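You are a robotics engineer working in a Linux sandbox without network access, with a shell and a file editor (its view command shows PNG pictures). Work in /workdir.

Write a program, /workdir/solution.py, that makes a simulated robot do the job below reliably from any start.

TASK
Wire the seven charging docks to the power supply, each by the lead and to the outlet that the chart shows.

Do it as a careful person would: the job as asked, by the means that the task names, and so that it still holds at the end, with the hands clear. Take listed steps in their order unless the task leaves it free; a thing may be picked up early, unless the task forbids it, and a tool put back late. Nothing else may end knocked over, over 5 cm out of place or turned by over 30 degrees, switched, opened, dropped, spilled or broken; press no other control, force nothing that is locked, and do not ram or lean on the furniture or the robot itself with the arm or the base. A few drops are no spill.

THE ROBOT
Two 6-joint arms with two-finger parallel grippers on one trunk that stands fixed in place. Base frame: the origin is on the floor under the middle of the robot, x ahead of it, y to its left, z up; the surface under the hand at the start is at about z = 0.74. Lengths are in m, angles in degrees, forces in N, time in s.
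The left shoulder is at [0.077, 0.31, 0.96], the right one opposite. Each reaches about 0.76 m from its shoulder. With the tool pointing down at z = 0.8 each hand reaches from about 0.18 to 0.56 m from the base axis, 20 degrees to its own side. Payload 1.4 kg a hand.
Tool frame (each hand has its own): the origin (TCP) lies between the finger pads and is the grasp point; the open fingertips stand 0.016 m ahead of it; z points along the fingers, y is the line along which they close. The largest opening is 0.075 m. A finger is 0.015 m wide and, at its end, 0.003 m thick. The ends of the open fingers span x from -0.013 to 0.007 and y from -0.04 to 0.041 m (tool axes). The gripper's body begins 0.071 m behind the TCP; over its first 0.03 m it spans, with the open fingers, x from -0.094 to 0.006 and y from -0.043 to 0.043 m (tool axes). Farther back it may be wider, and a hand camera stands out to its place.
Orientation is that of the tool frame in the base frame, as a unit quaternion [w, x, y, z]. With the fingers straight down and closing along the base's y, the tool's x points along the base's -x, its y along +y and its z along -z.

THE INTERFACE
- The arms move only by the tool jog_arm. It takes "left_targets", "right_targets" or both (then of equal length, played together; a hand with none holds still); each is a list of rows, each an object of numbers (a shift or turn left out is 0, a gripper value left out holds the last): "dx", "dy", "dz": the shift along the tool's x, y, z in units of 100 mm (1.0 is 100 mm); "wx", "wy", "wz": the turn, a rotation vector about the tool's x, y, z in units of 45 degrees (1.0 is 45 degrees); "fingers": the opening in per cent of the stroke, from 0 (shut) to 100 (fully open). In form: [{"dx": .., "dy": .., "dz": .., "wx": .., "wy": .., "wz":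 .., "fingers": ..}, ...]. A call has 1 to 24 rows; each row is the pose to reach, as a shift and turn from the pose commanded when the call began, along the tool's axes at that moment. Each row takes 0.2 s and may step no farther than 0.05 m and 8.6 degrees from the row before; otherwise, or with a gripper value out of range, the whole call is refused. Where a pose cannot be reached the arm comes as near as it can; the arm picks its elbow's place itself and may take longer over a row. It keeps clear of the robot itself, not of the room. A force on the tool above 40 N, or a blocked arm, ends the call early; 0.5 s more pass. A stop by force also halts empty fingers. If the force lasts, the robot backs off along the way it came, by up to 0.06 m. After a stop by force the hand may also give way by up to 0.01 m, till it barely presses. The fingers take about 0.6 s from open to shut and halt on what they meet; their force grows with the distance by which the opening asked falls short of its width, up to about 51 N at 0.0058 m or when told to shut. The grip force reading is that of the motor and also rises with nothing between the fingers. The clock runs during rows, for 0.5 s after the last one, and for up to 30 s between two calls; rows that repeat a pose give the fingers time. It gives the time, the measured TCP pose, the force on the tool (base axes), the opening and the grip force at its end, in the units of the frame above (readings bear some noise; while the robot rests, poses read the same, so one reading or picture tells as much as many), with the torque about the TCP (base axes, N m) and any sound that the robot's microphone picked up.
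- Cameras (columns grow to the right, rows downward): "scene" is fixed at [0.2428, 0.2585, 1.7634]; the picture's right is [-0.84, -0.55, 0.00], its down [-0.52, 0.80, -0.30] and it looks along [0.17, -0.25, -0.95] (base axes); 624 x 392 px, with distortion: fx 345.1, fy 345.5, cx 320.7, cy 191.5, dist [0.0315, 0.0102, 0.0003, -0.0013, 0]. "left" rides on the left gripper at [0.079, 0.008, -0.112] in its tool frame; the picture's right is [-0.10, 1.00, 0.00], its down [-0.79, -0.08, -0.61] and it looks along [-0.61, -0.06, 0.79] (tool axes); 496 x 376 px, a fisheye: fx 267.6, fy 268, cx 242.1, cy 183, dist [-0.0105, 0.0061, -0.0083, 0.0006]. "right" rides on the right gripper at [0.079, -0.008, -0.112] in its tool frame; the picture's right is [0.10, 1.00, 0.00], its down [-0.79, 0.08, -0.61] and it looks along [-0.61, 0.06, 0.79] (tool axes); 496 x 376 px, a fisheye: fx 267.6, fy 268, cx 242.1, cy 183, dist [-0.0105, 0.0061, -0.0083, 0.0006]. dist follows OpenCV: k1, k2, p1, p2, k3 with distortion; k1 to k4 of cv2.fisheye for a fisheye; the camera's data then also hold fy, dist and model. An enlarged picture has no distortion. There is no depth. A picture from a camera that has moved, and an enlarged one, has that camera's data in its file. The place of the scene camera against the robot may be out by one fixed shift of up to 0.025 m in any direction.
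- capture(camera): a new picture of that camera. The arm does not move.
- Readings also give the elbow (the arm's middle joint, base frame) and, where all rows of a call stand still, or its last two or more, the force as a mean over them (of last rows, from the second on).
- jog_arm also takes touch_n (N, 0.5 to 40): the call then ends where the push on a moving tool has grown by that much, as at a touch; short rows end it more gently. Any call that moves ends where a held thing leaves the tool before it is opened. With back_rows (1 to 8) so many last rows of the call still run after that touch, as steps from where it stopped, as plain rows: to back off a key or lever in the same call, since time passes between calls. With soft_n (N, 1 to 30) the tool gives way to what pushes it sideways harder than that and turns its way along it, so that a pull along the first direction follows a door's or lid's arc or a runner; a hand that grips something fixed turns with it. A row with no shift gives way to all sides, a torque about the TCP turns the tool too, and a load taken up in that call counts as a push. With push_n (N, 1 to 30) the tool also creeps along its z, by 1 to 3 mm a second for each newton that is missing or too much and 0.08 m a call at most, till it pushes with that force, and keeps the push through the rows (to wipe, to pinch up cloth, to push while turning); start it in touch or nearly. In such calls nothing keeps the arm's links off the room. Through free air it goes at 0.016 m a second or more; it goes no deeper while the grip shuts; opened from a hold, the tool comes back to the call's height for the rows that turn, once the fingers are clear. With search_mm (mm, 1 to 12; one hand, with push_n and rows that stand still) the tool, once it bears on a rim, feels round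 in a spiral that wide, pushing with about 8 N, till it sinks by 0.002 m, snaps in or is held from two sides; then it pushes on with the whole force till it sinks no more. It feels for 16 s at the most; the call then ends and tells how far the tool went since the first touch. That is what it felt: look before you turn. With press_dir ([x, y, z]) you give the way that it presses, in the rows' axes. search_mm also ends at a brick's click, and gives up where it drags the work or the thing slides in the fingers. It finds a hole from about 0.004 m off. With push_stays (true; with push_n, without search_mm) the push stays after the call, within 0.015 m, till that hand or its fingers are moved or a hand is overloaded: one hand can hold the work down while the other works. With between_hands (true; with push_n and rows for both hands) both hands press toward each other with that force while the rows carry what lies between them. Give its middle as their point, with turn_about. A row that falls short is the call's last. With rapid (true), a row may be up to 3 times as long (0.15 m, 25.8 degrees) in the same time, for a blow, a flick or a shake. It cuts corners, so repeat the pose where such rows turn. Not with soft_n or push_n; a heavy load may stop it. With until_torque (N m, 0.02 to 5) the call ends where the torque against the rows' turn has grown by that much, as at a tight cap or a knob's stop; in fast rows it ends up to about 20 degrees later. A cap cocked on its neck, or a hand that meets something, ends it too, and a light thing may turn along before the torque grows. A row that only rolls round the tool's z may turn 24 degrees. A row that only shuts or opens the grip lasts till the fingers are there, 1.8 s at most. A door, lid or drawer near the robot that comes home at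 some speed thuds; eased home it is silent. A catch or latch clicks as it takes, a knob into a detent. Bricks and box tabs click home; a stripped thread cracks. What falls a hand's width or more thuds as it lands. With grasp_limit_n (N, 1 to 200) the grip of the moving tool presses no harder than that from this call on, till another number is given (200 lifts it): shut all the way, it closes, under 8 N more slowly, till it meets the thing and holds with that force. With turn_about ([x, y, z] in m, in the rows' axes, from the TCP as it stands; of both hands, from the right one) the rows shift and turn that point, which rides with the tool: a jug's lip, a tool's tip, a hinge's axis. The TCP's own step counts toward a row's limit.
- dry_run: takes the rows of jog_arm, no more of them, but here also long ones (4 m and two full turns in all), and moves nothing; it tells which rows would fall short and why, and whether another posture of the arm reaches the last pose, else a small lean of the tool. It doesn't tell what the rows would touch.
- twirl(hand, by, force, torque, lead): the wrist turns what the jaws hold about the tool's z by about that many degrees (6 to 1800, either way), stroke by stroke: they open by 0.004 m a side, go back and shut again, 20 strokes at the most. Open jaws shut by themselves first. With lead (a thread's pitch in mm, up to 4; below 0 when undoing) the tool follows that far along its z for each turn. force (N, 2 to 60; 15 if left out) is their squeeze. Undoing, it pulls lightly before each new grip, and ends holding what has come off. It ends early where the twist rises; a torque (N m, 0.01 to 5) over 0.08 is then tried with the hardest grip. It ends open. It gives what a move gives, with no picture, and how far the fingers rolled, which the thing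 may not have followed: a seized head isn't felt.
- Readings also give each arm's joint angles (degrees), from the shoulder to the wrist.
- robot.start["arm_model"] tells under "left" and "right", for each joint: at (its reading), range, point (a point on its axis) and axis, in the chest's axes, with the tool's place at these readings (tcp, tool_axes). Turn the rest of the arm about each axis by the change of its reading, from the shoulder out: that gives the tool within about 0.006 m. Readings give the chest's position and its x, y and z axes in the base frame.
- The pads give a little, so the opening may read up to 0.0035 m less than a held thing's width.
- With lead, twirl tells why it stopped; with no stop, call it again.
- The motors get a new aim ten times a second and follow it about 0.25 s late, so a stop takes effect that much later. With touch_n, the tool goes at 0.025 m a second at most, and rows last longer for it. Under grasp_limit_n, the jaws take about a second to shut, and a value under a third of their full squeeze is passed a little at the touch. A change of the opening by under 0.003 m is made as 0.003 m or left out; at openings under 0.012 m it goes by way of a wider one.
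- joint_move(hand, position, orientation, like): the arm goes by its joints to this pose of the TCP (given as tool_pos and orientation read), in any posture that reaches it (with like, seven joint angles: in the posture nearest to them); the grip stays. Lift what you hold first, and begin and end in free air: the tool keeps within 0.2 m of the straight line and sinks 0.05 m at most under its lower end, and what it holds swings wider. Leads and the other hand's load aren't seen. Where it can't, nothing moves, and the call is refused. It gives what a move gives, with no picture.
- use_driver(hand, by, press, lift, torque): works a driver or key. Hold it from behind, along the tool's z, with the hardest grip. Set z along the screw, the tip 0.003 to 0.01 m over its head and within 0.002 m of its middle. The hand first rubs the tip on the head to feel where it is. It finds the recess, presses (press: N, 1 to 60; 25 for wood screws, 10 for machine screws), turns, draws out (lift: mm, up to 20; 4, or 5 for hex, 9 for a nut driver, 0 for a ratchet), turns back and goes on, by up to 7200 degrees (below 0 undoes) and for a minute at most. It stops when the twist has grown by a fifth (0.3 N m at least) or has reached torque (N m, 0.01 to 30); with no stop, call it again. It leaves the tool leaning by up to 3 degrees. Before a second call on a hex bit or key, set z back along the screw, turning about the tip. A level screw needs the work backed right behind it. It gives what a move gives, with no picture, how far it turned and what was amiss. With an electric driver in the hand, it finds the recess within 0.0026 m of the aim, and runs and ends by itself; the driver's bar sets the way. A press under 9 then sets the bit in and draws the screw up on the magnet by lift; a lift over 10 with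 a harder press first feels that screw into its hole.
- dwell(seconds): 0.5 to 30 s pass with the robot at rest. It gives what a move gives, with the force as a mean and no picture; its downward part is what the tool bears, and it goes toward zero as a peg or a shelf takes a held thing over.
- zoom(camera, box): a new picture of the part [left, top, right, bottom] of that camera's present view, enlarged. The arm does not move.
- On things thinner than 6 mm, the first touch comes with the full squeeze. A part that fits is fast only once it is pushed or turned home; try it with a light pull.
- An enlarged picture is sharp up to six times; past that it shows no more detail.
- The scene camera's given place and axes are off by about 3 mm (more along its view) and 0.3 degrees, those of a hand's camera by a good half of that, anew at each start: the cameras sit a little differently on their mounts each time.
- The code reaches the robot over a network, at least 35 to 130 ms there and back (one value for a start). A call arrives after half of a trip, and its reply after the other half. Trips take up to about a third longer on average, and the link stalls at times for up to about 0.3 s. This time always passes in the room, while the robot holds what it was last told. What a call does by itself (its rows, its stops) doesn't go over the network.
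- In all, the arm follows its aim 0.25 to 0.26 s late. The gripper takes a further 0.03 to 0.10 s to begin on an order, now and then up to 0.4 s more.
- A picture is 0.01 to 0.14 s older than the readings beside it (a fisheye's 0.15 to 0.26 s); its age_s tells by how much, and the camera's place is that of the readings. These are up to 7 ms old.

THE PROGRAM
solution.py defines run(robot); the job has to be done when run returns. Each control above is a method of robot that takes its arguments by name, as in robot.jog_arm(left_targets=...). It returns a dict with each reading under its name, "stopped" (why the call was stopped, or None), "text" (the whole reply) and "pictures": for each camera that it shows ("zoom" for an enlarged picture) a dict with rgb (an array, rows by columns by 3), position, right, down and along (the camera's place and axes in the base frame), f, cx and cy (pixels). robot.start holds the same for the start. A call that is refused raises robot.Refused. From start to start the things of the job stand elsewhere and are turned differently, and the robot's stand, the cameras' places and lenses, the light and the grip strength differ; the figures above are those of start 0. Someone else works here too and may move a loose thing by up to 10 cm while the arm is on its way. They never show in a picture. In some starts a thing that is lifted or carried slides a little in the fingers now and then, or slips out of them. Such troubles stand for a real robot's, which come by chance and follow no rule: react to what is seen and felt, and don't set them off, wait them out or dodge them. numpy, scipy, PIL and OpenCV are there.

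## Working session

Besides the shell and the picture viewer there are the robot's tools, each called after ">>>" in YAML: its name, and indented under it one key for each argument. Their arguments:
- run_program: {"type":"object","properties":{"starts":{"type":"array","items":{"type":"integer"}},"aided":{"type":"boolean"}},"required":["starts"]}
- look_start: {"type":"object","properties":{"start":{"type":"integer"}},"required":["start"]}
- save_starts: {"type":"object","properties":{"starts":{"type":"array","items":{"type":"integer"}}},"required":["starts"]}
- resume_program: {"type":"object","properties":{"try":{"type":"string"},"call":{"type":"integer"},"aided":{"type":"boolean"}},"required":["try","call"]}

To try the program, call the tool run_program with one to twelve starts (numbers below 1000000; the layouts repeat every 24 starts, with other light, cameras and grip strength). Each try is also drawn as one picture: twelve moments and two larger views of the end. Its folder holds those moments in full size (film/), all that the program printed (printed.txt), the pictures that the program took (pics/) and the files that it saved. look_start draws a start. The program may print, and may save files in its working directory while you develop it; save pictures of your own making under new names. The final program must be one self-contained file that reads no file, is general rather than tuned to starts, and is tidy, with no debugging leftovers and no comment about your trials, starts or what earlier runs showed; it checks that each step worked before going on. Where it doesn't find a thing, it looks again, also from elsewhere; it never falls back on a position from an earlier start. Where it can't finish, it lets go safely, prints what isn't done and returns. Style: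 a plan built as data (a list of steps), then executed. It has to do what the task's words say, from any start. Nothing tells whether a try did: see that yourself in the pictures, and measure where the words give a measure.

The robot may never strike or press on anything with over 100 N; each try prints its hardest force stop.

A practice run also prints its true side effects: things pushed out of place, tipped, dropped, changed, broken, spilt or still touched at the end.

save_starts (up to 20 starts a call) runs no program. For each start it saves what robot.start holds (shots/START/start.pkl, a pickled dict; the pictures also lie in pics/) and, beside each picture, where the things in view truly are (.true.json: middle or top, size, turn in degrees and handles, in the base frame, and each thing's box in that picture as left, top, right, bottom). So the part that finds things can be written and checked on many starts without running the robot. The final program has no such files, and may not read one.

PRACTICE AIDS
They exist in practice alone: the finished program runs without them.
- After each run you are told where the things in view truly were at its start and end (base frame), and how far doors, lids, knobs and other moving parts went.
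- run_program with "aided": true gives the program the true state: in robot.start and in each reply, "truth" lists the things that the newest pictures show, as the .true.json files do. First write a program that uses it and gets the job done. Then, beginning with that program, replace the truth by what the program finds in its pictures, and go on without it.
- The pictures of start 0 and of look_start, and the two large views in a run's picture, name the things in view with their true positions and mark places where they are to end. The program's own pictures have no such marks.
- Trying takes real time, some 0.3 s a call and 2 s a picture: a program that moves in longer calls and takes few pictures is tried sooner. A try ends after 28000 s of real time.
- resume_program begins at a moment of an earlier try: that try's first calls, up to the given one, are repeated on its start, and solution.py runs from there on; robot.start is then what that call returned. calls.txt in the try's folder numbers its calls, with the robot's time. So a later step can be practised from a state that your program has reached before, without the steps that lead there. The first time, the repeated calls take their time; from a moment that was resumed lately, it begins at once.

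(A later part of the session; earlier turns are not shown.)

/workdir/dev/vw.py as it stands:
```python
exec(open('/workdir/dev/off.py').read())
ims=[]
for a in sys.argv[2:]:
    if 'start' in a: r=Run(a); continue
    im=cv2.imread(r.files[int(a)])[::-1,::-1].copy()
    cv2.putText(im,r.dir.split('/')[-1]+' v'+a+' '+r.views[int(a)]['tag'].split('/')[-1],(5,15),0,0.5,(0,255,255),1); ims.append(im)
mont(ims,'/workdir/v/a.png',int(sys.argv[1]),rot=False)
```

>>> run_program:
  starts: [25,27,28,29,32,34]

```text
start 25: the program ran to its end; ended at 1984 s after 1323 calls; force stops 2, the hardest at 40 N; side effects: none; picture: runs/018_start25/film.png
truly, at the start (base frame, m): red lead middle [0.261, 0.035, 0.743]; red plug middle [0.346, 0.116, 0.747], turned 122.0 degrees; red plug middle [0.37, 0.077, 0.747], turned 122.0 degrees; blue lead middle [0.355, -0.02, 0.743]; blue plug middle [0.455, 0.042, 0.747], turned 111.0 degrees; blue plug middle [0.471, -0.002, 0.747], turned 110.0 degrees; yellow lead middle [0.289, -0.07, 0.744]; yellow plug middle [0.404, -0.045, 0.748], turned 93.0 degrees; yellow plug middle [0.405, -0.091, 0.747], turned 91.0 degrees; green lead middle [0.347, -0.131, 0.743]; green plug middle [0.464, -0.129, 0.747], turned 80.0 degrees; green plug middle [0.456, -0.174, 0.747], turned 80.0 degrees; white lead middle [0.276, -0.239, 0.743]; white plug middle [0.391, -0.215, 0.747], turned 90.0 degrees; white plug middle [0.391, -0.261, 0.747], turned 90.0 degrees; orange lead middle [0.403, -0.358, 0.743]
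truly, at the end (base frame, m): red lead middle [0.423, 0.018, 0.768]; red plug middle [0.556, 0.01, 0.819], turned 90.0 degrees; red plug middle [0.481, -0.05, 0.764], turned 90.0 degrees; blue lead middle [0.462, -0.093, 0.765]; blue plug middle [0.555, -0.17, 0.818], turned 88.0 degrees; blue plug middle [0.481, -0.13, 0.764], turned 90.0 degrees; yellow lead middle [0.42, -0.24, 0.778]; yellow plug middle [0.556, -0.26, 0.819], turned 90.0 degrees; yellow plug middle [0.481, -0.29, 0.764], turned 90.0 degrees; green lead middle [0.436, 0.024, 0.778]; green plug middle [0.556, 0.1, 0.819], turned -90.0 degrees; green plug middle [0.478, -0.09, 0.763], turned -89.0 degrees; white lead middle [0.333, -0.184, 0.747]; white plug middle [0.477, -0.17, 0.764], turned 89.0 degrees; white plug middle [0.388, -0.276, 0.748], turned 79.0 degrees; orange lead middle [0.425, -0.364, 0.764]
 26) [15.69  1.22  2.87] 0.0134 
[c1202 v331]   push (0, 0) [ 7.17 -2.75  1.88] 0.0134 
[c1203 v331]   stop: stopped in row 10 (left hand): the force on the tool passed its limit at 40 N (the readings are from after the stop); the commanded pose is now the measured one
[c1203 v331]   push (10, 18, 24, 28, 31, 31) [16.99  1.42  3.31] 0.0134 
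[c1207 v331] ===== connect ('scanner dock',)
[c1211 v332] survey right 5
[c1213 v333] survey right 5
[c1217 v335] survey right 90
[c1219 v336] survey right 90
[c1223 v338] survey right -35
[c1225 v339] survey right -35
[c1229 v341] survey right 65
[c1231 v342] survey right 65
[c1235 v344] survey right -135
[c1237 v345] survey right -135
[c1241 v347] survey right 165
[c1243 v348] survey right 165
[c1247 v350] survey right -235
[c1249 v351] survey right -235
[c1253 v353] survey right 265
[c1256 v354] survey left 265
[c1261 v356] survey right -335
[c1263 v357] survey right -335
[c1265 v358] TROUBLE no loose white plug is in sight
[c1265 v358] ===== connect ('scanner dock',)
[c1267 v359] survey right 5
[c1269 v360] survey right 5
[c1273 v362] survey right 90
[c1275 v363] survey right 90
[c1279 v365] survey right 0
[c1281 v366] survey right 0
[c1285 v368] survey right 100
[c1287 v369] survey right 100
[c1291 v371] survey right -100
[c1293 v372] survey right -100 white(-15.2 6.5 -18.0 h9.4 p1.0)
[c1295 v373] crossing 0
[c1295 v373] choice tug right 0.47 (-15.2 6.5 -18.0 h9.4 p1.0) 0 place (-111.1 38.4 -22.7 h-25.6 p0.0) hold (5.7 0.0 -9.4 h0.0 p27.0)
[c1295 v373] tug white (-155.0 0.0 -17.5 h60.0 p0.0)
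[c1298 v374] cable -3.0 0.58
[c1303 v374] down 3.0 [-1.34 -0.52  2.76]
[c1304 v374] grip 0.0022
[c1305 v374]   haul (-113.1 47.8 -13.2 h-26.7 p-24.1) strain 3.9 0.002
[c1306 v374]   haul (-121.6 10.5 -13.6 h2.2 p-20.4) strain 5.0 0.002
[c1307 v374]   haul (-122.2 -19.1 -8.9 h30.5 p-15.2) strain 10.8 0.002
[c1308 v374] TROUBLE the white lead is snagged
[c1322 v378] shortfalls {'battery dock': [0.2, 0.1], 'mister dock': [-0.0, 0.2], 'outlet 1': [0.0, -0.6], 'outlet 2': [3.8, 1.3], 'outlet 3': [0.8, 0.1], 'outlet 4': [2.2, 2.6], 'outlet 5': [-0.7, -0.2], 'outlet 6': [-0.4, -0.1], 'outlet 7': [-0.1, -0.1], 'pager dock': [0.0], 'radio dock': [-0.3, -0.5], 'scrubber dock': [0.3, 0.6], 'torch dock': [0.2]} {'scanner dock'}
[c1322 v378] TROUBLE these may not be right: outlet 2, outlet 4, scanner dock
not done: check_all - these may not be right: outlet 2, outlet 4, scanner dock
[c1322 v378] ===== finish ()
real time 2049 in calls 1897

start 27: the program ran to its end; ended at 1052 s after 697 calls; force stops 0; side effects: none; picture: runs/018_start27/film.png
truly, at the start (base frame, m): red lead middle [0.408, 0.228, 0.743]; red plug middle [0.499, 0.228, 0.747], turned 113.0 degrees; red plug middle [0.517, 0.186, 0.747], turned 113.0 degrees; blue lead middle [0.317, 0.176, 0.743]; blue plug middle [0.431, 0.203, 0.747], turned 92.0 degrees; blue plug middle [0.433, 0.157, 0.747], turned 92.0 degrees; yellow lead middle [0.274, 0.053, 0.743]; yellow plug middle [0.381, 0.102, 0.747], turned 103.0 degrees; yellow plug middle [0.391, 0.057, 0.747], turned 103.0 degrees; green lead middle [0.354, 0.009, 0.743]; green plug middle [0.456, 0.072, 0.747], turned 101.0 degrees; green plug middle [0.465, 0.027, 0.747], turned 101.0 degrees; white lead middle [0.297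, -0.143, 0.743]; white plug middle [0.393, -0.076, 0.747], turned 114.0 degrees; white plug middle [0.412, -0.118, 0.747], turned 114.0 degrees; orange lead middle [0.41, -0.311, 0.743]
truly, at the end (base frame, m): red lead middle [0.46, 0.2, 0.773]; red plug middle [0.556, 0.16, 0.819], turned 90.0 degrees; red plug middle [0.481, 0.1, 0.764], turned 90.0 degrees; blue lead middle [0.423, -0.033, 0.802]; blue plug middle [0.555, -0.019, 0.819], turned 89.0 degrees; blue plug middle [0.481, 0.02, 0.764], turned 90.0 degrees; yellow lead middle [0.44, -0.075, 0.779]; yellow plug middle [0.481, -0.14, 0.764], turned 90.0 degrees; yellow plug middle [0.556, -0.11, 0.819], turned -95.0 degrees; green lead middle [0.434, 0.171, 0.777]; green plug middle [0.481, 0.06, 0.764], turned 90.0 degrees; green plug middle [0.556, 0.25, 0.819], turned 90.0 degrees; white lead middle [0.432, 0.063, 0.777]; white plug middle [0.481, -0.02, 0.764], turned 89.0 degrees; white plug middle [0.556, 0.07, 0.819], turned 90.0 degrees; orange lead middle [0.423, -0.216, 0.769]
.52 0.46 0.71] 0.0133 
[c644 v122]   push (8, 11, 11) [11.17 -0.25  0.95] 0.0133 
[c645 v122]   stop: stopped in row 5 (left hand): the arm was blocked; the commanded pose is now the measured one
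[c645 v122]   push (11, 15, 18, 20, 20) [16.65 -0.33  0.26] 0.0133 snap
[c649 v122] ===== connect ('scanner dock',)
[c651 v123] survey left -60 white(-121.0 -136.3 -18.4 h-61.6 p-4.4)
[c655 v124] crossing 0
[c655 v124] choice insert left 0.08 (-121.5 -133.7 -17.3 h-60.3 p-7.4) 1 place (-121.5 -133.7 -17.3 h-60.3 p-7.4) hold (9.0 0.0 -11.0 h0.0 p0.0)
[c659 v125] hover (-119.8 -138.0 -14.6 h-60.6 p-6.7) 0.98 (-120.9 -135.8 -12.5 h-60.7 p-8.4) 0.98 (-122.9 -131.9 -8.9 h-60.9 p-11.3) 0.91 (-120.3 -137.0 -13.6 h-60.7 p-7.5) 0.98
[c661 v125] down 0.0 [-0.51  2.15  0.05]
[c662 v125] grip 0.0136
[c664 v126] held (10.4 0.4 -11.3 h-0.7 p0.8) 0.5 heel [-7.69 -0.52 -5.44] expected [-7.03  0.   -5.8 ] w 0.0136
[c664 v126] fit True draped False
[c665 v126]   haul (-147.4 -90.4 76.9 h-61.1 p-9.0) strain 0.2 0.0136
[c666 v126]   haul (-103.8 -46.3 78.5 h-45.4 p-6.9) strain 0.2 0.0136
[c667 v126]   haul (-62.4 -1.5 78.9 h-30.3 p-5.2) strain 0.6 0.0136
[c668 v126]   haul (-19.0 40.5 81.7 h-14.8 p-2.1) strain 0.0 0.0136
[c669 v126]   haul (19.5 91.7 80.0 h0.8 p-0.9) strain 0.3 0.0136
[c670 v126]   haul (18.2 89.6 54.7 h0.7 p-0.8) strain 0.3 0.0136
[c673 v128] held (10.5 0.5 -11.3 h-0.6 p1.5) 0.76 heel [-7.81 -0.6  -5.38] expected [-7.69 -0.52 -5.44] w 0.0136
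[c673 v128] socket True [0.   0.75 0.9 ] tip [-12.61  -1.01   0.69] bias [-0.1  -0.16 -0.33  0.02  0.09 -0.07] elbow 77
[c677 v128] near [-5.21  0.37 -0.43]
[c678 v128] poke [ 3.39  0.83 -4.89]
[c679 v128]   push (4, 4) [ 6.99  0.03 -0.27] 0.0136 
[c680 v128]   push (8, 11, 11) [11.41  0.86  0.79] 0.0136 
[c681 v128]   push (11, 15, 18, 20, 20) [16.94  2.14  2.16] 0.0136 
[c682 v128]   stop: stopped in row 8 (left hand): the arm was blocked; the commanded pose is now the measured one
[c682 v128]   push (12, 18, 23, 26, 26) [16.63  0.25  0.35] 0.0136 snap
[c686 v128] ===== check_all ()
[c696 v132] shortfalls {'battery dock': [-0.1, -0.1], 'mister dock': [0.2, 0.1], 'outlet 1': [-0.1, 0.1], 'outlet 2': [-0.0, -0.0], 'outlet 3': [-0.0, -0.2], 'outlet 4': [-0.1, 0.1], 'outlet 5': [-0.1, -0.1], 'outlet 6': [0.0, 0.0], 'outlet 7': [-0.0, -0.0], 'pager dock': [-0.0], 'radio dock': [-0.3, -0.1], 'scanner dock': [0.3, -0.0], 'scrubber dock': [0.3, -0.1], 'torch dock': [0.1]} set()
[c696 v132] ===== finish ()
real time 1215 in calls 1124

start 28: the program ran to its end; ended at 1029 s after 678 calls; force stops 0; side effects: none; picture: runs/018_start28/film.png
truly, at the start (base frame, m): red lead middle [0.423, 0.164, 0.743]; red plug middle [0.506, 0.245, 0.747], turned 122.0 degrees; red plug middle [0.533, 0.208, 0.747], turned 124.0 degrees; blue lead middle [0.338, 0.167, 0.744]; blue plug middle [0.454, 0.179, 0.748], turned 82.0 degrees; blue plug middle [0.451, 0.13, 0.748], turned 80.0 degrees; yellow lead middle [0.298, 0.086, 0.743]; yellow plug middle [0.415, 0.092, 0.747], turned 81.0 degrees; yellow plug middle [0.408, 0.046, 0.747], turned 81.0 degrees; green lead middle [0.291, -0.002, 0.743]; green plug middle [0.408, 0.003, 0.747], turned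 81.0 degrees; green plug middle [0.401, -0.042, 0.747], turned 81.0 degrees; white lead middle [0.309, -0.098, 0.743]; white plug middle [0.426, -0.099, 0.747], turned 78.0 degrees; white plug middle [0.417, -0.144, 0.747], turned 78.0 degrees; orange lead middle [0.338, -0.193, 0.743]
truly, at the end (base frame, m): red lead middle [0.424, 0.169, 0.768]; red plug middle [0.556, 0.16, 0.819], turned 90.0 degrees; red plug middle [0.481, 0.1, 0.764], turned 90.0 degrees; blue lead middle [0.435, -0.045, 0.779]; blue plug middle [0.556, -0.02, 0.819], turned 90.0 degrees; blue plug middle [0.481, 0.02, 0.764], turned 90.0 degrees; yellow lead middle [0.417, -0.09, 0.781]; yellow plug middle [0.556, -0.11, 0.819], turned 90.0 degrees; yellow plug middle [0.48, -0.139, 0.765], turned 89.0 degrees; green lead middle [0.422, 0.175, 0.77]; green plug middle [0.556, 0.25, 0.819], turned 90.0 degrees; green plug middle [0.481, 0.06, 0.764], turned 90.0 degrees; white lead middle [0.431, 0.062, 0.777]; white plug middle [0.481, -0.02, 0.764], turned 90.0 degrees; white plug middle [0.555, 0.07, 0.82], turned 90.0 degrees; orange lead middle [0.424, -0.215, 0.768]
2 0.0133
[c622 v117]   haul (-154.3 -101.5 2.6 h-28.4 p-7.6) strain 2.0 0.0133
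[c630 v118] survey right -80 white(-149.9 -115.1 -19.1 h-63.8 p-1.1)
[c632 v119] crossing 0
[c632 v119] choice insert left 0.01 (-150.4 -115.7 -17.2 h-65.6 p-1.0) 1 place (-150.4 -115.7 -17.2 h-65.6 p-1.0) hold (12.0 0.0 -11.0 h0.0 p0.0)
[c636 v120] hover (-149.9 -116.5 -15.7 h-65.4 p0.1) 1.00 (-151.0 -113.7 -13.6 h-65.5 p-2.0) 1.00 (-153.2 -108.2 -9.4 h-65.8 p-5.8) 0.72 (-150.1 -116.0 -15.3 h-65.4 p-0.3) 1.00
[c640 v120] down 0.0 [-0.66  0.14  0.  ]
[c641 v120] grip 0.0135
[c643 v121] held (15.7 1.0 -10.5 h0.2 p1.6) 0.57 heel [-13.09  -0.94  -6.  ] expected [-9.39  0.   -6.86] w 0.0135
[c643 v121] fit True draped False
[c644 v121]   haul (-176.7 -61.9 78.1 h-66.0 p-2.5) strain 0.1 0.0135
[c645 v121]   haul (-127.2 -24.8 78.5 h-49.7 p-2.0) strain 0.3 0.0135
[c646 v121]   haul (-79.6 11.7 79.3 h-33.2 p-1.9) strain 0.3 0.0135
[c647 v121]   haul (-33.1 50.8 78.9 h-16.4 p-2.1) strain 0.3 0.0135
[c648 v121]   haul (14.3 89.0 79.5 h-0.3 p-1.5) strain 0.4 0.0135
[c649 v121]   haul (12.1 90.2 53.7 h0.1 p-2.1) strain 0.4 0.0135
[c652 v123] held (16.0 1.4 -11.4 h-0.6 p5.5) 0.74 heel [-13.65  -1.55  -4.19] expected [-13.09  -0.94  -6.  ] w 0.0135
[c654 v124] held (17.3 1.3 -12.1 h-0.6 p6.6) 0.81 heel [-14.95  -1.5   -3.08] expected [-13.65  -1.55  -4.19] w 0.0135
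[c654 v124] socket True [0.   0.36 1.08] tip [-10.15  -1.47  -0.95] bias [-0.   -0.18 -0.06 -0.31  0.05 -0.04] elbow 72
[c657 v124] near [-6.51 -0.17 -0.12]
[c658 v124] poke [8.24 0.55 0.5 ]
[c659 v124]   push (4, 4) [9.61 0.98 1.32] 0.0135 
[c660 v124]   push (8, 11, 11) [11.66  1.59  2.21] 0.0135 
[c661 v124]   stop: stopped in row 5 (left hand): the arm was blocked; the commanded pose is now the measured one
[c661 v124]   push (11, 15, 18, 20, 20) [14.93  0.44 -0.04] 0.0135 
[c663 v124]   stop: stopped in row 9 (left hand): the arm was blocked; the commanded pose is now the measured one
[c663 v124]   push (12, 18, 23, 26, 26) [19.64  0.52  0.66] 0.0135 snap
[c667 v124] ===== check_all ()
[c677 v128] shortfalls {'battery dock': [-0.2, -0.1], 'mister dock': [0.1, 0.2], 'outlet 1': [-0.1, 0.2], 'outlet 2': [-0.2, -0.1], 'outlet 3': [-0.1, 0.1], 'outlet 4': [-0.1, -0.2], 'outlet 5': [0.0, -0.1], 'outlet 6': [-0.3, -0.1], 'outlet 7': [0.4, 0.2], 'pager dock': [-0.2], 'radio dock': [0.1, -0.1], 'scanner dock': [0.2, 0.0], 'scrubber dock': [0.3, 0.5], 'torch dock': [0.1]} set()
[c677 v128] ===== finish ()
real time 1221 in calls 1131

start 29: the program ran to its end; ended at 1548 s after 996 calls; force stops 0; side effects: none; picture: runs/018_start29/film.png
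truly, at the start (base frame, m): red lead middle [0.308, 0.224, 0.744]; red plug middle [0.408, 0.288, 0.747], turned 111.0 degrees; red plug middle [0.422, 0.243, 0.748], turned 112.0 degrees; blue lead middle [0.421, 0.208, 0.743]; blue plug middle [0.527, 0.258, 0.747], turned 103.0 degrees; blue plug middle [0.539, 0.213, 0.747], turned 103.0 degrees; yellow lead middle [0.264, 0.066, 0.743]; yellow plug middle [0.375, 0.104, 0.747], turned 97.0 degrees; yellow plug middle [0.381, 0.058, 0.747], turned 97.0 degrees; green lead middle [0.282, -0.002, 0.743]; green plug middle [0.397, 0.021, 0.747], turned 90.0 degrees; green plug middle [0.397, -0.025, 0.747], turned 90.0 degrees; white lead middle [0.284, -0.144, 0.744]; white plug middle [0.378, -0.083, 0.747], turned 108.0 degrees; white plug middle [0.403, -0.121, 0.747], turned 107.0 degrees; orange lead middle [0.276, -0.195, 0.744]
truly, at the end (base frame, m): red lead middle [0.424, 0.169, 0.768]; red plug middle [0.556, 0.16, 0.819], turned 90.0 degrees; red plug middle [0.481, 0.1, 0.764], turned 90.0 degrees; blue lead middle [0.445, -0.046, 0.779]; blue plug middle [0.556, -0.02, 0.819], turned 90.0 degrees; blue plug middle [0.481, 0.02, 0.764], turned 90.0 degrees; yellow lead middle [0.427, -0.085, 0.77]; yellow plug middle [0.556, -0.11, 0.819], turned 89.0 degrees; yellow plug middle [0.481, -0.14, 0.764], turned 89.0 degrees; green lead middle [0.422, 0.175, 0.77]; green plug middle [0.556, 0.25, 0.819], turned 90.0 degrees; green plug middle [0.481, 0.06, 0.764], turned 90.0 degrees; white lead middle [0.371, -0.087, 0.748]; white plug middle [0.431, -0.037, 0.749], turned 126.0 degrees; white plug middle [0.48, -0.021, 0.764], turned 94.0 degrees; orange lead middle [0.421, -0.192, 0.77]
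he white plug
[c904 v176] ===== connect ('scanner dock',)
[c906 v177] survey left 11
[c908 v178] survey left 11
[c912 v180] crossing 79
[c912 v180] choice tug right 1.16 (-60.2 -19.0 -15.7 h33.4 p-0.5) 1 place (-96.3 -54.8 -22.7 h79.1 p0.0) hold (5.7 0.0 -9.4 h0.0 p27.0)
[c913 v180] tug white (-155.0 -60.0 -17.5 h30.0 p0.0)
[c916 v181] cable 3.5 0.56
[c919 v181] down 8.2 [0.81 0.73 7.64]
[c920 v181] grip 0.0029
[c921 v181]   haul (-91.7 -71.7 -9.3 h79.2 p-26.7) strain 2.3 0.0029
[c922 v181]   haul (-112.4 -58.5 -1.5 h54.2 p-24.0) strain 3.5 0.002
[c923 v181]   haul (-126.4 -46.9 9.9 h29.5 p-19.9) strain 7.6 0.002
[c924 v181] TROUBLE the white lead is snagged
[c939 v185] shortfalls {'battery dock': [-0.1, -0.4], 'mister dock': [-0.1, -0.3], 'outlet 1': [0.1, -0.0], 'outlet 2': [0.1, -0.3], 'outlet 3': [-0.4, -0.4], 'outlet 4': [0.5, 0.4], 'outlet 5': [0.3, 0.9], 'outlet 6': [0.2, 0.5], 'outlet 7': [-0.1, -0.1], 'pager dock': [0.3], 'radio dock': [-0.6, -0.0], 'scrubber dock': [0.3, -0.1], 'torch dock': [0.3]} {'scanner dock'}
[c939 v185] ===== connect ('scanner dock',)
[c942 v186] survey left -10
[c944 v187] survey left -10
[c948 v189] crossing 78
[c948 v189] choice tug right 0.86 (-59.3 -17.1 -16.5 h35.5 p-3.6) 0 place (-124.6 -77.6 -22.7 h78.3 p0.0) hold (5.7 0.0 -9.4 h0.0 p27.0)
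[c949 v189] tug white (-125.0 10.0 -17.5 h30.0 p0.0)
[c952 v190] cable 7.0 0.39
[c952 v190] TROUBLE the white cable is no longer where it was
[c956 v190] ===== connect ('scanner dock',)
[c959 v191] survey left -10
[c961 v192] survey left -10
[c965 v194] survey left 90
[c967 v195] survey left 90
[c971 v197] survey left 35
[c973 v198] survey left 35
[c978 v200] crossing 73
[c978 v200] choice tug right 0.92 (-67.2 -12.5 -16.2 h28.1 p5.0) 1 place (-132.9 -80.1 -22.7 h73.6 p0.0) hold (5.7 0.0 -9.4 h0.0 p27.0)
[c978 v200] tug white (-125.0 10.0 -17.5 h30.0 p0.0)
[c981 v201] cable 0.0 0.32
[c981 v201] TROUBLE the white cable is no longer where it was
[c995 v205] shortfalls {'battery dock': [-0.2, -0.3], 'mister dock': [-0.1, -0.3], 'outlet 1': [0.0, 0.0], 'outlet 2': [0.0, -0.2], 'outlet 3': [-0.4, -0.4], 'outlet 4': [0.4, 0.5], 'outlet 5': [0.2, 0.9], 'outlet 6': [0.1, 0.4], 'outlet 7': [-0.0, -0.1], 'pager dock': [0.3], 'radio dock': [-0.2, -0.1], 'scrubber dock': [0.4, -0.2], 'torch dock': [0.1]} {'scanner dock'}
[c995 v205] TROUBLE these may not be right: scanner dock
not done: check_all - these may not be right: scanner dock
[c995 v205] ===== finish ()
real time 1722 in calls 1597

start 32: the program ran to its end; ended at 1390 s after 898 calls; force stops 0; side effects: none; picture: runs/018_start32/film.png
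truly, at the start (base frame, m): red lead middle [0.378, 0.177, 0.744]; red plug middle [0.498, 0.184, 0.747], turned 85.0 degrees; red plug middle [0.484, 0.142, 0.747], turned 88.0 degrees; blue lead middle [0.336, 0.13, 0.744]; blue plug middle [0.441, 0.08, 0.747], turned 56.0 degrees; blue plug middle [0.418, 0.047, 0.747], turned 55.0 degrees; yellow lead middle [0.323, -0.061, 0.743]; yellow plug middle [0.431, -0.015, 0.747], turned 102.0 degrees; yellow plug middle [0.44, -0.06, 0.747], turned 102.0 degrees; green lead middle [0.335, -0.15, 0.743]; green plug middle [0.444, -0.108, 0.747], turned 100.0 degrees; green plug middle [0.452, -0.153, 0.747], turned 100.0 degrees; white lead middle [0.328, -0.252, 0.743]; white plug middle [0.432, -0.198, 0.747], turned 106.0 degrees; white plug middle [0.445, -0.242, 0.747], turned 106.0 degrees; orange lead middle [0.366, -0.326, 0.743]
truly, at the end (base frame, m): red lead middle [0.424, 0.067, 0.767]; red plug middle [0.556, 0.06, 0.819], turned 90.0 degrees; red plug middle [0.481, 0.0, 0.764], turned 90.0 degrees; blue lead middle [0.453, -0.041, 0.773]; blue plug middle [0.556, -0.12, 0.819], turned 89.0 degrees; blue plug middle [0.481, -0.08, 0.764], turned 90.0 degrees; yellow lead middle [0.466, -0.142, 0.781]; yellow plug middle [0.555, -0.21, 0.818], turned 88.0 degrees; yellow plug middle [0.479, -0.239, 0.752], turned 53.0 degrees; green lead middle [0.422, 0.075, 0.769]; green plug middle [0.556, 0.15, 0.819], turned 90.0 degrees; green plug middle [0.481, -0.04, 0.764], turned 89.0 degrees; white lead middle [0.432, -0.091, 0.826]; white plug middle [0.481, -0.12, 0.764], turned 90.0 degrees; white plug middle [0.556, -0.03, 0.819], turned 91.0 degrees; orange lead middle [0.424, -0.316, 0.768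]
1, 31) [14.65  1.42  2.84] 0.0134 
[c849 v153] shortfalls {'battery dock': [0.0, 0.3, -0.1], 'mister dock': [0.2, 0.6, 0.0, 0.4], 'outlet 1': [0.1, 0.2, 0.1], 'outlet 2': [-0.1, -0.0, -0.1], 'outlet 3': [-0.3, 0.0, -1.6], 'outlet 4': [-0.0, -0.2, -0.2], 'outlet 5': [1.2, 0.7, 0.3, 1.0], 'outlet 6': [-0.3, -0.4, -1.2, -0.2], 'outlet 7': [], 'pager dock': [-0.3], 'radio dock': [-0.4, -0.1], 'scanner dock': [0.0, -0.1, -0.2], 'scrubber dock': [-0.0, -0.5, -0.1], 'torch dock': [0.4]} set()
[c849 v153] ===== reseat ('outlet 7', 0.003)
[c853 v154] hover (-20.5 -121.6 -0.5 h-3.0 p-0.4) 0.20 (-19.8 -118.8 5.7 h0.4 p-0.4) 0.26 (-20.9 -119.7 11.3 h0.6 p0.0) 0.16
[c853 v154] TROUBLE the yellow plug is no longer where it was
[c854 v154] ===== reseat ('outlet 7', 0.003)
[c858 v155] hover (-20.9 -121.4 -0.3 h-2.4 p0.2) 0.24 (-19.9 -117.7 5.0 h0.6 p-2.0) 0.24 (-18.1 -120.9 12.0 h-0.1 p0.1) 0.10
[c858 v155] TROUBLE the yellow plug is no longer where it was
[c873 v161] shortfalls {'battery dock': [-0.1, 0.3, -0.1], 'mister dock': [0.3, 0.5, 0.0, 0.3], 'outlet 1': [0.1, 0.2, 0.1], 'outlet 2': [-0.1, -0.1, -0.1], 'outlet 3': [-0.1, 0.1, -1.6], 'outlet 4': [-0.2, -0.2, -0.2], 'outlet 5': [1.0, 0.6, 0.2, 1.0], 'outlet 6': [-0.3, -0.3, -1.4, -0.1], 'outlet 7': [], 'pager dock': [-0.4], 'radio dock': [-0.4, -0.1], 'scanner dock': [0.1, -0.1, -0.2], 'scrubber dock': [-0.1, -0.5, -0.2], 'torch dock': [0.3]} set()
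[c873 v161] ===== reseat ('outlet 7', 0.003)
[c877 v162] hover (-20.6 -121.5 -0.4 h-2.5 p-0.0) 0.26 (-19.4 -118.9 5.4 h0.2 p-0.3) 0.20 (-20.9 -120.6 11.4 h-0.7 p0.3) 0.17
[c877 v162] TROUBLE the yellow plug is no longer where it was
[c878 v162] ===== reseat ('outlet 7', 0.003)
[c882 v163] hover (-21.2 -121.1 -0.4 h-1.8 p0.6) 0.31 (-19.2 -118.7 5.3 h0.0 p-0.8) 0.19 (-20.7 -119.6 11.2 h-0.6 p-0.9) 0.16
[c882 v163] TROUBLE the yellow plug is no longer where it was
[c897 v169] shortfalls {'battery dock': [-0.0, 0.3, -0.0], 'mister dock': [0.2, 0.6, 0.2, 0.4], 'outlet 1': [0.1, 0.2, 0.1], 'outlet 2': [-0.1, -0.1, -0.1], 'outlet 3': [-0.0, 0.1, -1.6], 'outlet 4': [-0.2, -0.3, -0.2], 'outlet 5': [1.0, 0.7, 0.3, 1.0], 'outlet 6': [-0.3, -0.4, -0.9, -0.2], 'outlet 7': [], 'pager dock': [-0.3], 'radio dock': [-0.5, -0.1], 'scanner dock': [0.1, -0.1, -0.2], 'scrubber dock': [-0.1, -0.5, -0.2], 'torch dock': [0.3]} set()
[c897 v169] TROUBLE these may not be right: outlet 7
not done: check_all - these may not be right: outlet 7
[c897 v169] ===== finish ()
real time 1721 in calls 1619

start 34: the program ran to its end; ended at 1176 s after 772 calls; force stops 0; side effects: none; picture: runs/018_start34/film.png
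truly, at the start (base frame, m): red lead middle [0.258, 0.16, 0.743]; red plug middle [0.367, 0.203, 0.747], turned 100.0 degrees; red plug middle [0.375, 0.158, 0.747], turned 100.0 degrees; blue lead middle [0.333, 0.03, 0.743]; blue plug middle [0.441, 0.076, 0.747], turned 102.0 degrees; blue plug middle [0.45, 0.031, 0.747], turned 102.0 degrees; yellow lead middle [0.259, -0.001, 0.744]; yellow plug middle [0.376, -0.008, 0.748], turned 77.0 degrees; yellow plug middle [0.365, -0.051, 0.747], turned 77.0 degrees; green lead middle [0.341, -0.098, 0.743]; green plug middle [0.448, -0.046, 0.747], turned 98.0 degrees; green plug middle [0.454, -0.091, 0.747], turned 98.0 degrees; white lead middle [0.258, -0.204, 0.745]; white plug middle [0.372, -0.174, 0.747], turned 98.0 degrees; white plug middle [0.373, -0.212, 0.748], turned 92.0 degrees; orange lead middle [0.268, -0.222, 0.744]
truly, at the end (base frame, m): red lead middle [0.424, 0.069, 0.769]; red plug middle [0.556, 0.06, 0.819], turned 90.0 degrees; red plug middle [0.48, 0.001, 0.764], turned 88.0 degrees; blue lead middle [0.437, -0.144, 0.769]; blue plug middle [0.556, -0.12, 0.819], turned 90.0 degrees; blue plug middle [0.481, -0.08, 0.764], turned 90.0 degrees; yellow lead middle [0.446, -0.178, 0.779]; yellow plug middle [0.481, -0.24, 0.764], turned 90.0 degrees; yellow plug middle [0.555, -0.21, 0.819], turned 89.0 degrees; green lead middle [0.437, 0.073, 0.779]; green plug middle [0.481, -0.04, 0.764], turned 90.0 degrees; green plug middle [0.556, 0.15, 0.819], turned 91.0 degrees; white lead middle [0.454, -0.131, 0.776]; white plug middle [0.481, -0.12, 0.764], turned 90.0 degrees; white plug middle [0.556, -0.03, 0.819], turned 90.0 degrees; orange lead middle [0.421, -0.308, 0.77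]
ar [-3.22  0.14  0.42]
[c720 v129] poke [ 4.06 -0.05 -0.53]
[c721 v129]   push (4, 4) [6.77 0.33 0.18] 0.0133 
[c722 v129]   push (8, 11, 11) [9.91 0.68 0.91] 0.0133 
[c723 v129]   stop: stopped in row 5 (right hand): the arm was blocked; the commanded pose is now the measured one
[c723 v129]   push (11, 15, 18, 20, 20) [11.29 -0.42  0.91] 0.0133 
[c725 v129]   stop: stopped in row 8 (right hand): the arm was blocked; the commanded pose is now the measured one
[c725 v129]   push (12, 18, 23, 26, 26) [15.3  -0.44  1.27] 0.0133 snap
[c728 v129] ===== check_all ()
[c739 v133] shortfalls {'battery dock': [-0.1, -0.3], 'mister dock': [0.2, 0.2], 'outlet 1': [0.1, 0.1], 'outlet 2': [-0.1, -0.2], 'outlet 3': [-0.3, -0.6], 'outlet 4': [-0.3, 0.1], 'outlet 5': [1.1, 1.3], 'outlet 6': [2.6, 2.8], 'outlet 7': [-0.1, -0.1], 'pager dock': [0.2], 'radio dock': [-0.4, 0.4], 'scanner dock': [0.2, 0.2], 'scrubber dock': [-0.1, 0.1], 'torch dock': [0.2]} set()
[c739 v133] ===== reseat ('outlet 6', np.float64(0.002734063974799826))
[c743 v134] hover (-15.0 -79.1 0.2 h-1.6 p-0.3) 1.00 (-18.4 -79.3 2.5 h-1.3 p-2.6) 1.00 (-21.1 -79.4 10.1 h-0.0 p0.0) 0.31
[c746 v134] down 5.7 [ 4.23 -0.42  2.07]
[c747 v134] grip 0.0135
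[c748 v134]   push (4, 4) [11.05 -1.25  0.66] 0.0135 
[c749 v134]   stop: stopped in row 3 (right hand): the arm was blocked; the commanded pose is now the measured one
[c749 v134]   push (8, 11, 11) [11.19 -1.5   0.67] 0.0135 
[c751 v134]   stop: stopped in row 7 (right hand): the arm was blocked; the commanded pose is now the measured one
[c751 v134]   push (11, 15, 18, 20, 20) [14.6  -1.72  2.27] 0.0135 
[c753 v134]   stop: stopped in row 9 (right hand): the arm was blocked; the commanded pose is now the measured one
[c753 v134]   push (12, 18, 23, 26, 26) [14.92 -1.72  2.26] 0.0135 
[c755 v134]   push (0, 0) [10.91  0.4   1.35] 0.0135 
[c756 v134]   stop: stopped in row 10 (right hand): the arm was blocked; the commanded pose is now the measured one
[c756 v134]   push (10, 18, 24, 28, 31, 31) [15.84 -1.71  4.12] 0.0135 
[c771 v138] shortfalls {'battery dock': [-0.2, -0.4], 'mister dock': [0.3, -0.0], 'outlet 1': [0.0, 0.1], 'outlet 2': [-0.1, -0.2], 'outlet 3': [-0.3, -0.7], 'outlet 4': [-0.4, 0.0], 'outlet 5': [0.6, 1.2], 'outlet 6': [0.1, 0.3], 'outlet 7': [-0.1, -0.3], 'pager dock': [0.2], 'radio dock': [-0.1, 0.4], 'scanner dock': [0.2, 0.1], 'scrubber dock': [-0.2, 0.1], 'torch dock': [0.1]} set()
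[c771 v138] ===== finish ()
real time 1406 in calls 1313
```

```bash
cd /workdir; dev/sum.sh 018; for r in runs/018_* ; do echo "## $r"; grep -E "white" $r/printed.txt | grep -vE "=====|TROUBLE" | sed -E 's/.*(\[c[0-9]+ v[0-9]+\]).*survey.*(white\([^)]*\)( white\([^)]*\))?).*/\1 \2/' | cut -c1-130 | head -14; done
```

```text
## 018_start25 MODE A
 o4@15~. aside:white -150 -@21+put o6@25. pager@31. o5@37. battery@43. o7@49+DRAW. mister@55+put~. aside:green -135 1@65+DRAW+put+wide+put o3@74~. scrubber@80~. o1@86~. radio@92[v96 left arm does not reach there] radio@96+put. o2@107. torch@113. scanner@119[v146 no loose white is in sight] scanner@146[v155 no hand can get at white] scanner@155[v182 no loose white is in sight] scanner@182[v209 no loose white is in sight] scanner@209+tug[v222 white lead is snagged]
  not done: connect scanner dock - the white lead is snagged check_all:@222 reseat:o2 np.float6@226 scanner@227[v254 no loose white is in sight] scanner@254[v281 no loose white is in sight] reseat:o2 np.float6@285 scanner@286+tug[v299 white lead is snagged] scanner@299[v326 no loose white is in sight] reseat:o2 np.float6@330 scanner@331[v358 no loose white is in sight] scanner@358+tug[v374 white lead is snagged][v378 these may not be right: outlet 2, outlet]
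  not done: check_all - these may not be right: outlet 2, outlet 4, scanner dock
## 018_start27 MODE A
 o4@19. aside:white -150 -@25+put o6@29. pager@35. o5@41+tug. battery@50+tug[v53 fingers missed purple cable] battery@53+tug. o7@62~. mister@68~. aside:green -135 1@74+put+DRAW+put o3@83~. scrubber@89~. o1@95~. radio@101. o2@107. torch@113+tug. scanner@122. check_all:@128
## 018_start28 MODE A
 o4@19~. aside:white -150 -@25+put o6@29. pager@35. o5@41. battery@47. o7@53~. mister@59~. aside:green -135 1@65+tug+DRAW+put o3@73~. scrubber@79~. o1@85~. radio@91. o2@97+put. torch@107. scanner@113+put. check_all:@124
## 018_start29 MODE A
 o4@19~[v25 white has shifted in fingers] o4@25~. aside:white -150 -@32+put o6@36. pager@42. o5@48. battery@54. o7@60~. mister@66~. aside:green -135 1@72+put+tug+put o3@84+put+DRAW. scrubber@94. o1@100. radio@106. o2@112+tug[v118 fingers missed green] o2@118+tug. torch@127+tug. scanner@136+tug[v139 white lead is snagged] scanner@139+tug[v144 white cable is no longer where it was] scanner@144+tug[v149 white cable is no longer where it was] scanner@149+tug[v154 white lead is snagged] scanner@154[v157 fingers missed white]
  not done: connect scanner dock - the fingers missed the white plug check_all:@157 scanner@161[v166 fingers missed white] scanner@166[v169 fingers missed white] scanner@173[v176 fingers missed white] scanner@176+tug[v181 white lead is snagged] scanner@185+tug[v190 white cable is no longer where it was] scanner@190+tug[v201 white cable is no longer where it was][v205 these may not be right: scanner dock]
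  not done: check_all - these may not be right: scanner dock
## 018_start32 MODE A
 o4@19~. aside:white -150 -@25+put o6@29. pager@35. o5@41. battery@47. o7@53+DRAW. mister@59. aside:green -135 1@65+tug+DRAW+put+put o3@77~. scrubber@83~. o1@89~. radio@95. o2@101. torch@107. scanner@113+tug[v116 white cable is no longer where it was] scanner@116+tug[v119 white cable is no longer where it was] scanner@119.....[v129 white does not go into scanner dock] scanner@129. check_all:@139 reseat:o7 np.float6@144[v145 yellow is no longer where it was] reseat:o7 np.float6@145[v146 yellow is no longer where it was] reseat:battery np.f@146 reseat:o7 0.003@153[v154 yellow is no longer where it was] reseat:o7 0.003@154[v155 yellow is no longer where it was] reseat:o7 0.003@161[v162 yellow is no longer where it was] reseat:o7 0.003@162[v163 yellow is no longer where it was][v169 these may not be right: outlet 7]
  not done: check_all - these may not be right: outlet 7
## 018_start34 MODE A
 o4@19. aside:white -150 -@25+put o6@29. pager@35.. o5@42+DRAW. battery@48+tug[v51 purple lead is snagged] battery@51. o7@57~. mister@63~. aside:green -135 1@69+put+tug+put+put o3@84~. scrubber@90~. o1@96. radio@102. o2@108. torch@114. scanner@120+tug[v123 white lead is snagged] scanner@123. check_all:@129 reseat:o6 np.float6@133
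## runs/018_start25
[c34 v14] white(-104.6 -46.3 -19.1 h1.1 p-7.1)
[c36 v15] white(-102.5 -88.1 -19.0 h3.0 p-2.8)
[c38 v16] white(-105.7 -44.6 -19.2 h1.3 p-7.3)
[c73 v22] white(-98.1 -103.8 -19.3 h-38.0 p-6.6)
[c85 v25] put white (-140.0 -60.0 -17.5 h0.0 p0.0)
[c756 v154] white(-17.6 8.9 -18.0 h-14.9 p0.9)
[c892 v220] white(-14.7 3.5 -17.8 h15.5 p0.5)
[c894 v221] tug white (-155.0 -10.0 -17.5 h30.0 p0.0)
not done: connect scanner dock - the white lead is snagged
[c1104 v297] white(-16.4 8.6 -17.4 h-3.8 p1.6)
[c1106 v298] tug white (-125.0 20.0 -17.5 h0.0 p0.0)
[c1293 v372] white(-15.2 6.5 -18.0 h9.4 p1.0)
[c1295 v373] tug white (-155.0 0.0 -17.5 h60.0 p0.0)
## runs/018_start27
[c21 v8] white(-85.8 -98.7 -18.7 h29.0 p4.5)
[c42 v18] white(-103.5 -58.6 -19.2 h22.2 p-5.4)
[c46 v20] white(-104.6 -56.7 -19.1 h22.9 p-5.7)
[c81 v26] white(-78.0 -107.0 -19.0 h-25.4 p-6.1)
[c91 v29] put white (-155.0 -60.0 -17.5 h0.0 p0.0)
[c651 v123] white(-121.0 -136.3 -18.4 h-61.6 p-4.4)
## runs/018_start28
[c42 v18] white(-69.7 -79.5 -19.1 h-9.7 p-8.9)
[c46 v20] white(-69.0 -79.6 -19.1 h-8.3 p-8.8)
[c80 v26] white(-92.7 -107.7 -19.4 h-34.6 p-5.7)
[c91 v29] put white (-140.0 -60.0 -17.5 h0.0 p0.0)
[c606 v114] white(-124.1 -90.4 -18.5 h-43.8 p-1.8)
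[c620 v117] put white (-155.0 -100.0 -17.5 h-30.0 p0.0)
[c630 v118] white(-149.9 -115.1 -19.1 h-63.8 p-1.1)
## runs/018_start29
[c21 v8] white(-96.0 -101.5 -19.5 h13.1 p-4.8)
[c42 v18] white(-95.5 -102.4 -19.2 h15.6 p-5.6)
[c44 v19] white(-119.2 -63.7 -18.3 h19.6 p-4.6)
[c46 v20] white(-95.0 -102.7 -19.1 h15.2 p-5.7)
[c78 v27] white(-74.2 -94.6 -18.9 h-12.9 p-5.8)
[c110 v33] white(-56.3 32.0 -17.7 h4.6 p-3.6)
[c123 v36] put white (-125.0 -70.0 -17.5 h0.0 p0.0)
[c729 v137] white(-15.1 -60.3 -17.7 h19.7 p0.2)
[c733 v138] tug white (-95.0 -30.0 -17.5 h30.0 p0.0)
[c760 v143] tug white (-110.0 20.0 -17.5 h30.0 p0.0)
[c777 v148] tug white (-110.0 30.0 -17.5 h30.0 p0.0)
[c794 v153] tug white (-95.0 40.0 -17.5 h30.0 p0.0)
[c810 v155] white(-60.1 -23.7 -18.4 h29.3 p-5.8)
not done: connect scanner dock - the fingers missed the white plug
## runs/018_start32
[c42 v18] white(-49.7 -124.4 -18.9 h14.2 p-5.5)
[c46 v20] white(-63.0 -76.7 -19.1 h15.9 p-5.8)
[c81 v26] white(-71.0 -99.1 -18.9 h-22.5 p-5.5)
[c91 v29] put white (-140.0 -80.0 -17.5 h0.0 p0.0)
[c633 v114] white(-109.4 -122.8 -18.3 h-39.0 p0.5)
[c635 v115] tug white (-155.0 -50.0 -17.5 h-30.0 p0.0)
[c644 v117] white(-110.3 -124.4 -18.1 h-39.5 p-0.1)
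[c646 v118] tug white (-155.0 -50.0 -17.5 h-60.0 p0.0)
[c655 v120] white(-111.3 -122.8 -18.1 h-38.9 p-0.7)
[c761 v134] white(-118.5 100.1 -18.7 h35.0 p-1.8)
## runs/018_start34
[c21 v8] white(-122.1 -96.8 -19.1 h0.0 p-4.4)
[c42 v18] white(-126.4 -95.9 -19.3 h1.6 p-6.8)
[c44 v19] white(-121.5 -93.7 -18.6 h4.3 p-5.8)
[c46 v20] white(-124.4 -93.5 -19.4 h1.6 p-7.1)
[c78 v26] white(-68.8 -120.1 -19.3 h-24.6 p-7.3)
[c88 v29] put white (-110.0 -60.0 -17.5 h0.0 p0.0)
[c674 v121] white(-12.7 -55.7 -17.3 h58.6 p-1.2)
[c676 v122] tug white (-155.0 -90.0 -17.5 h60.0 p0.0)
[c693 v124] white(-47.2 -61.8 -18.6 h62.7 p-1.8)
```

```bash
cd /workdir; python3 dev/vw.py 5 018_start25 22 26 38 120 122 018_start29 33 37 49 137 138 018_start32 114 115 116 120 121 018_start34 26 30 43 121 122
```

```text
(no output)
```

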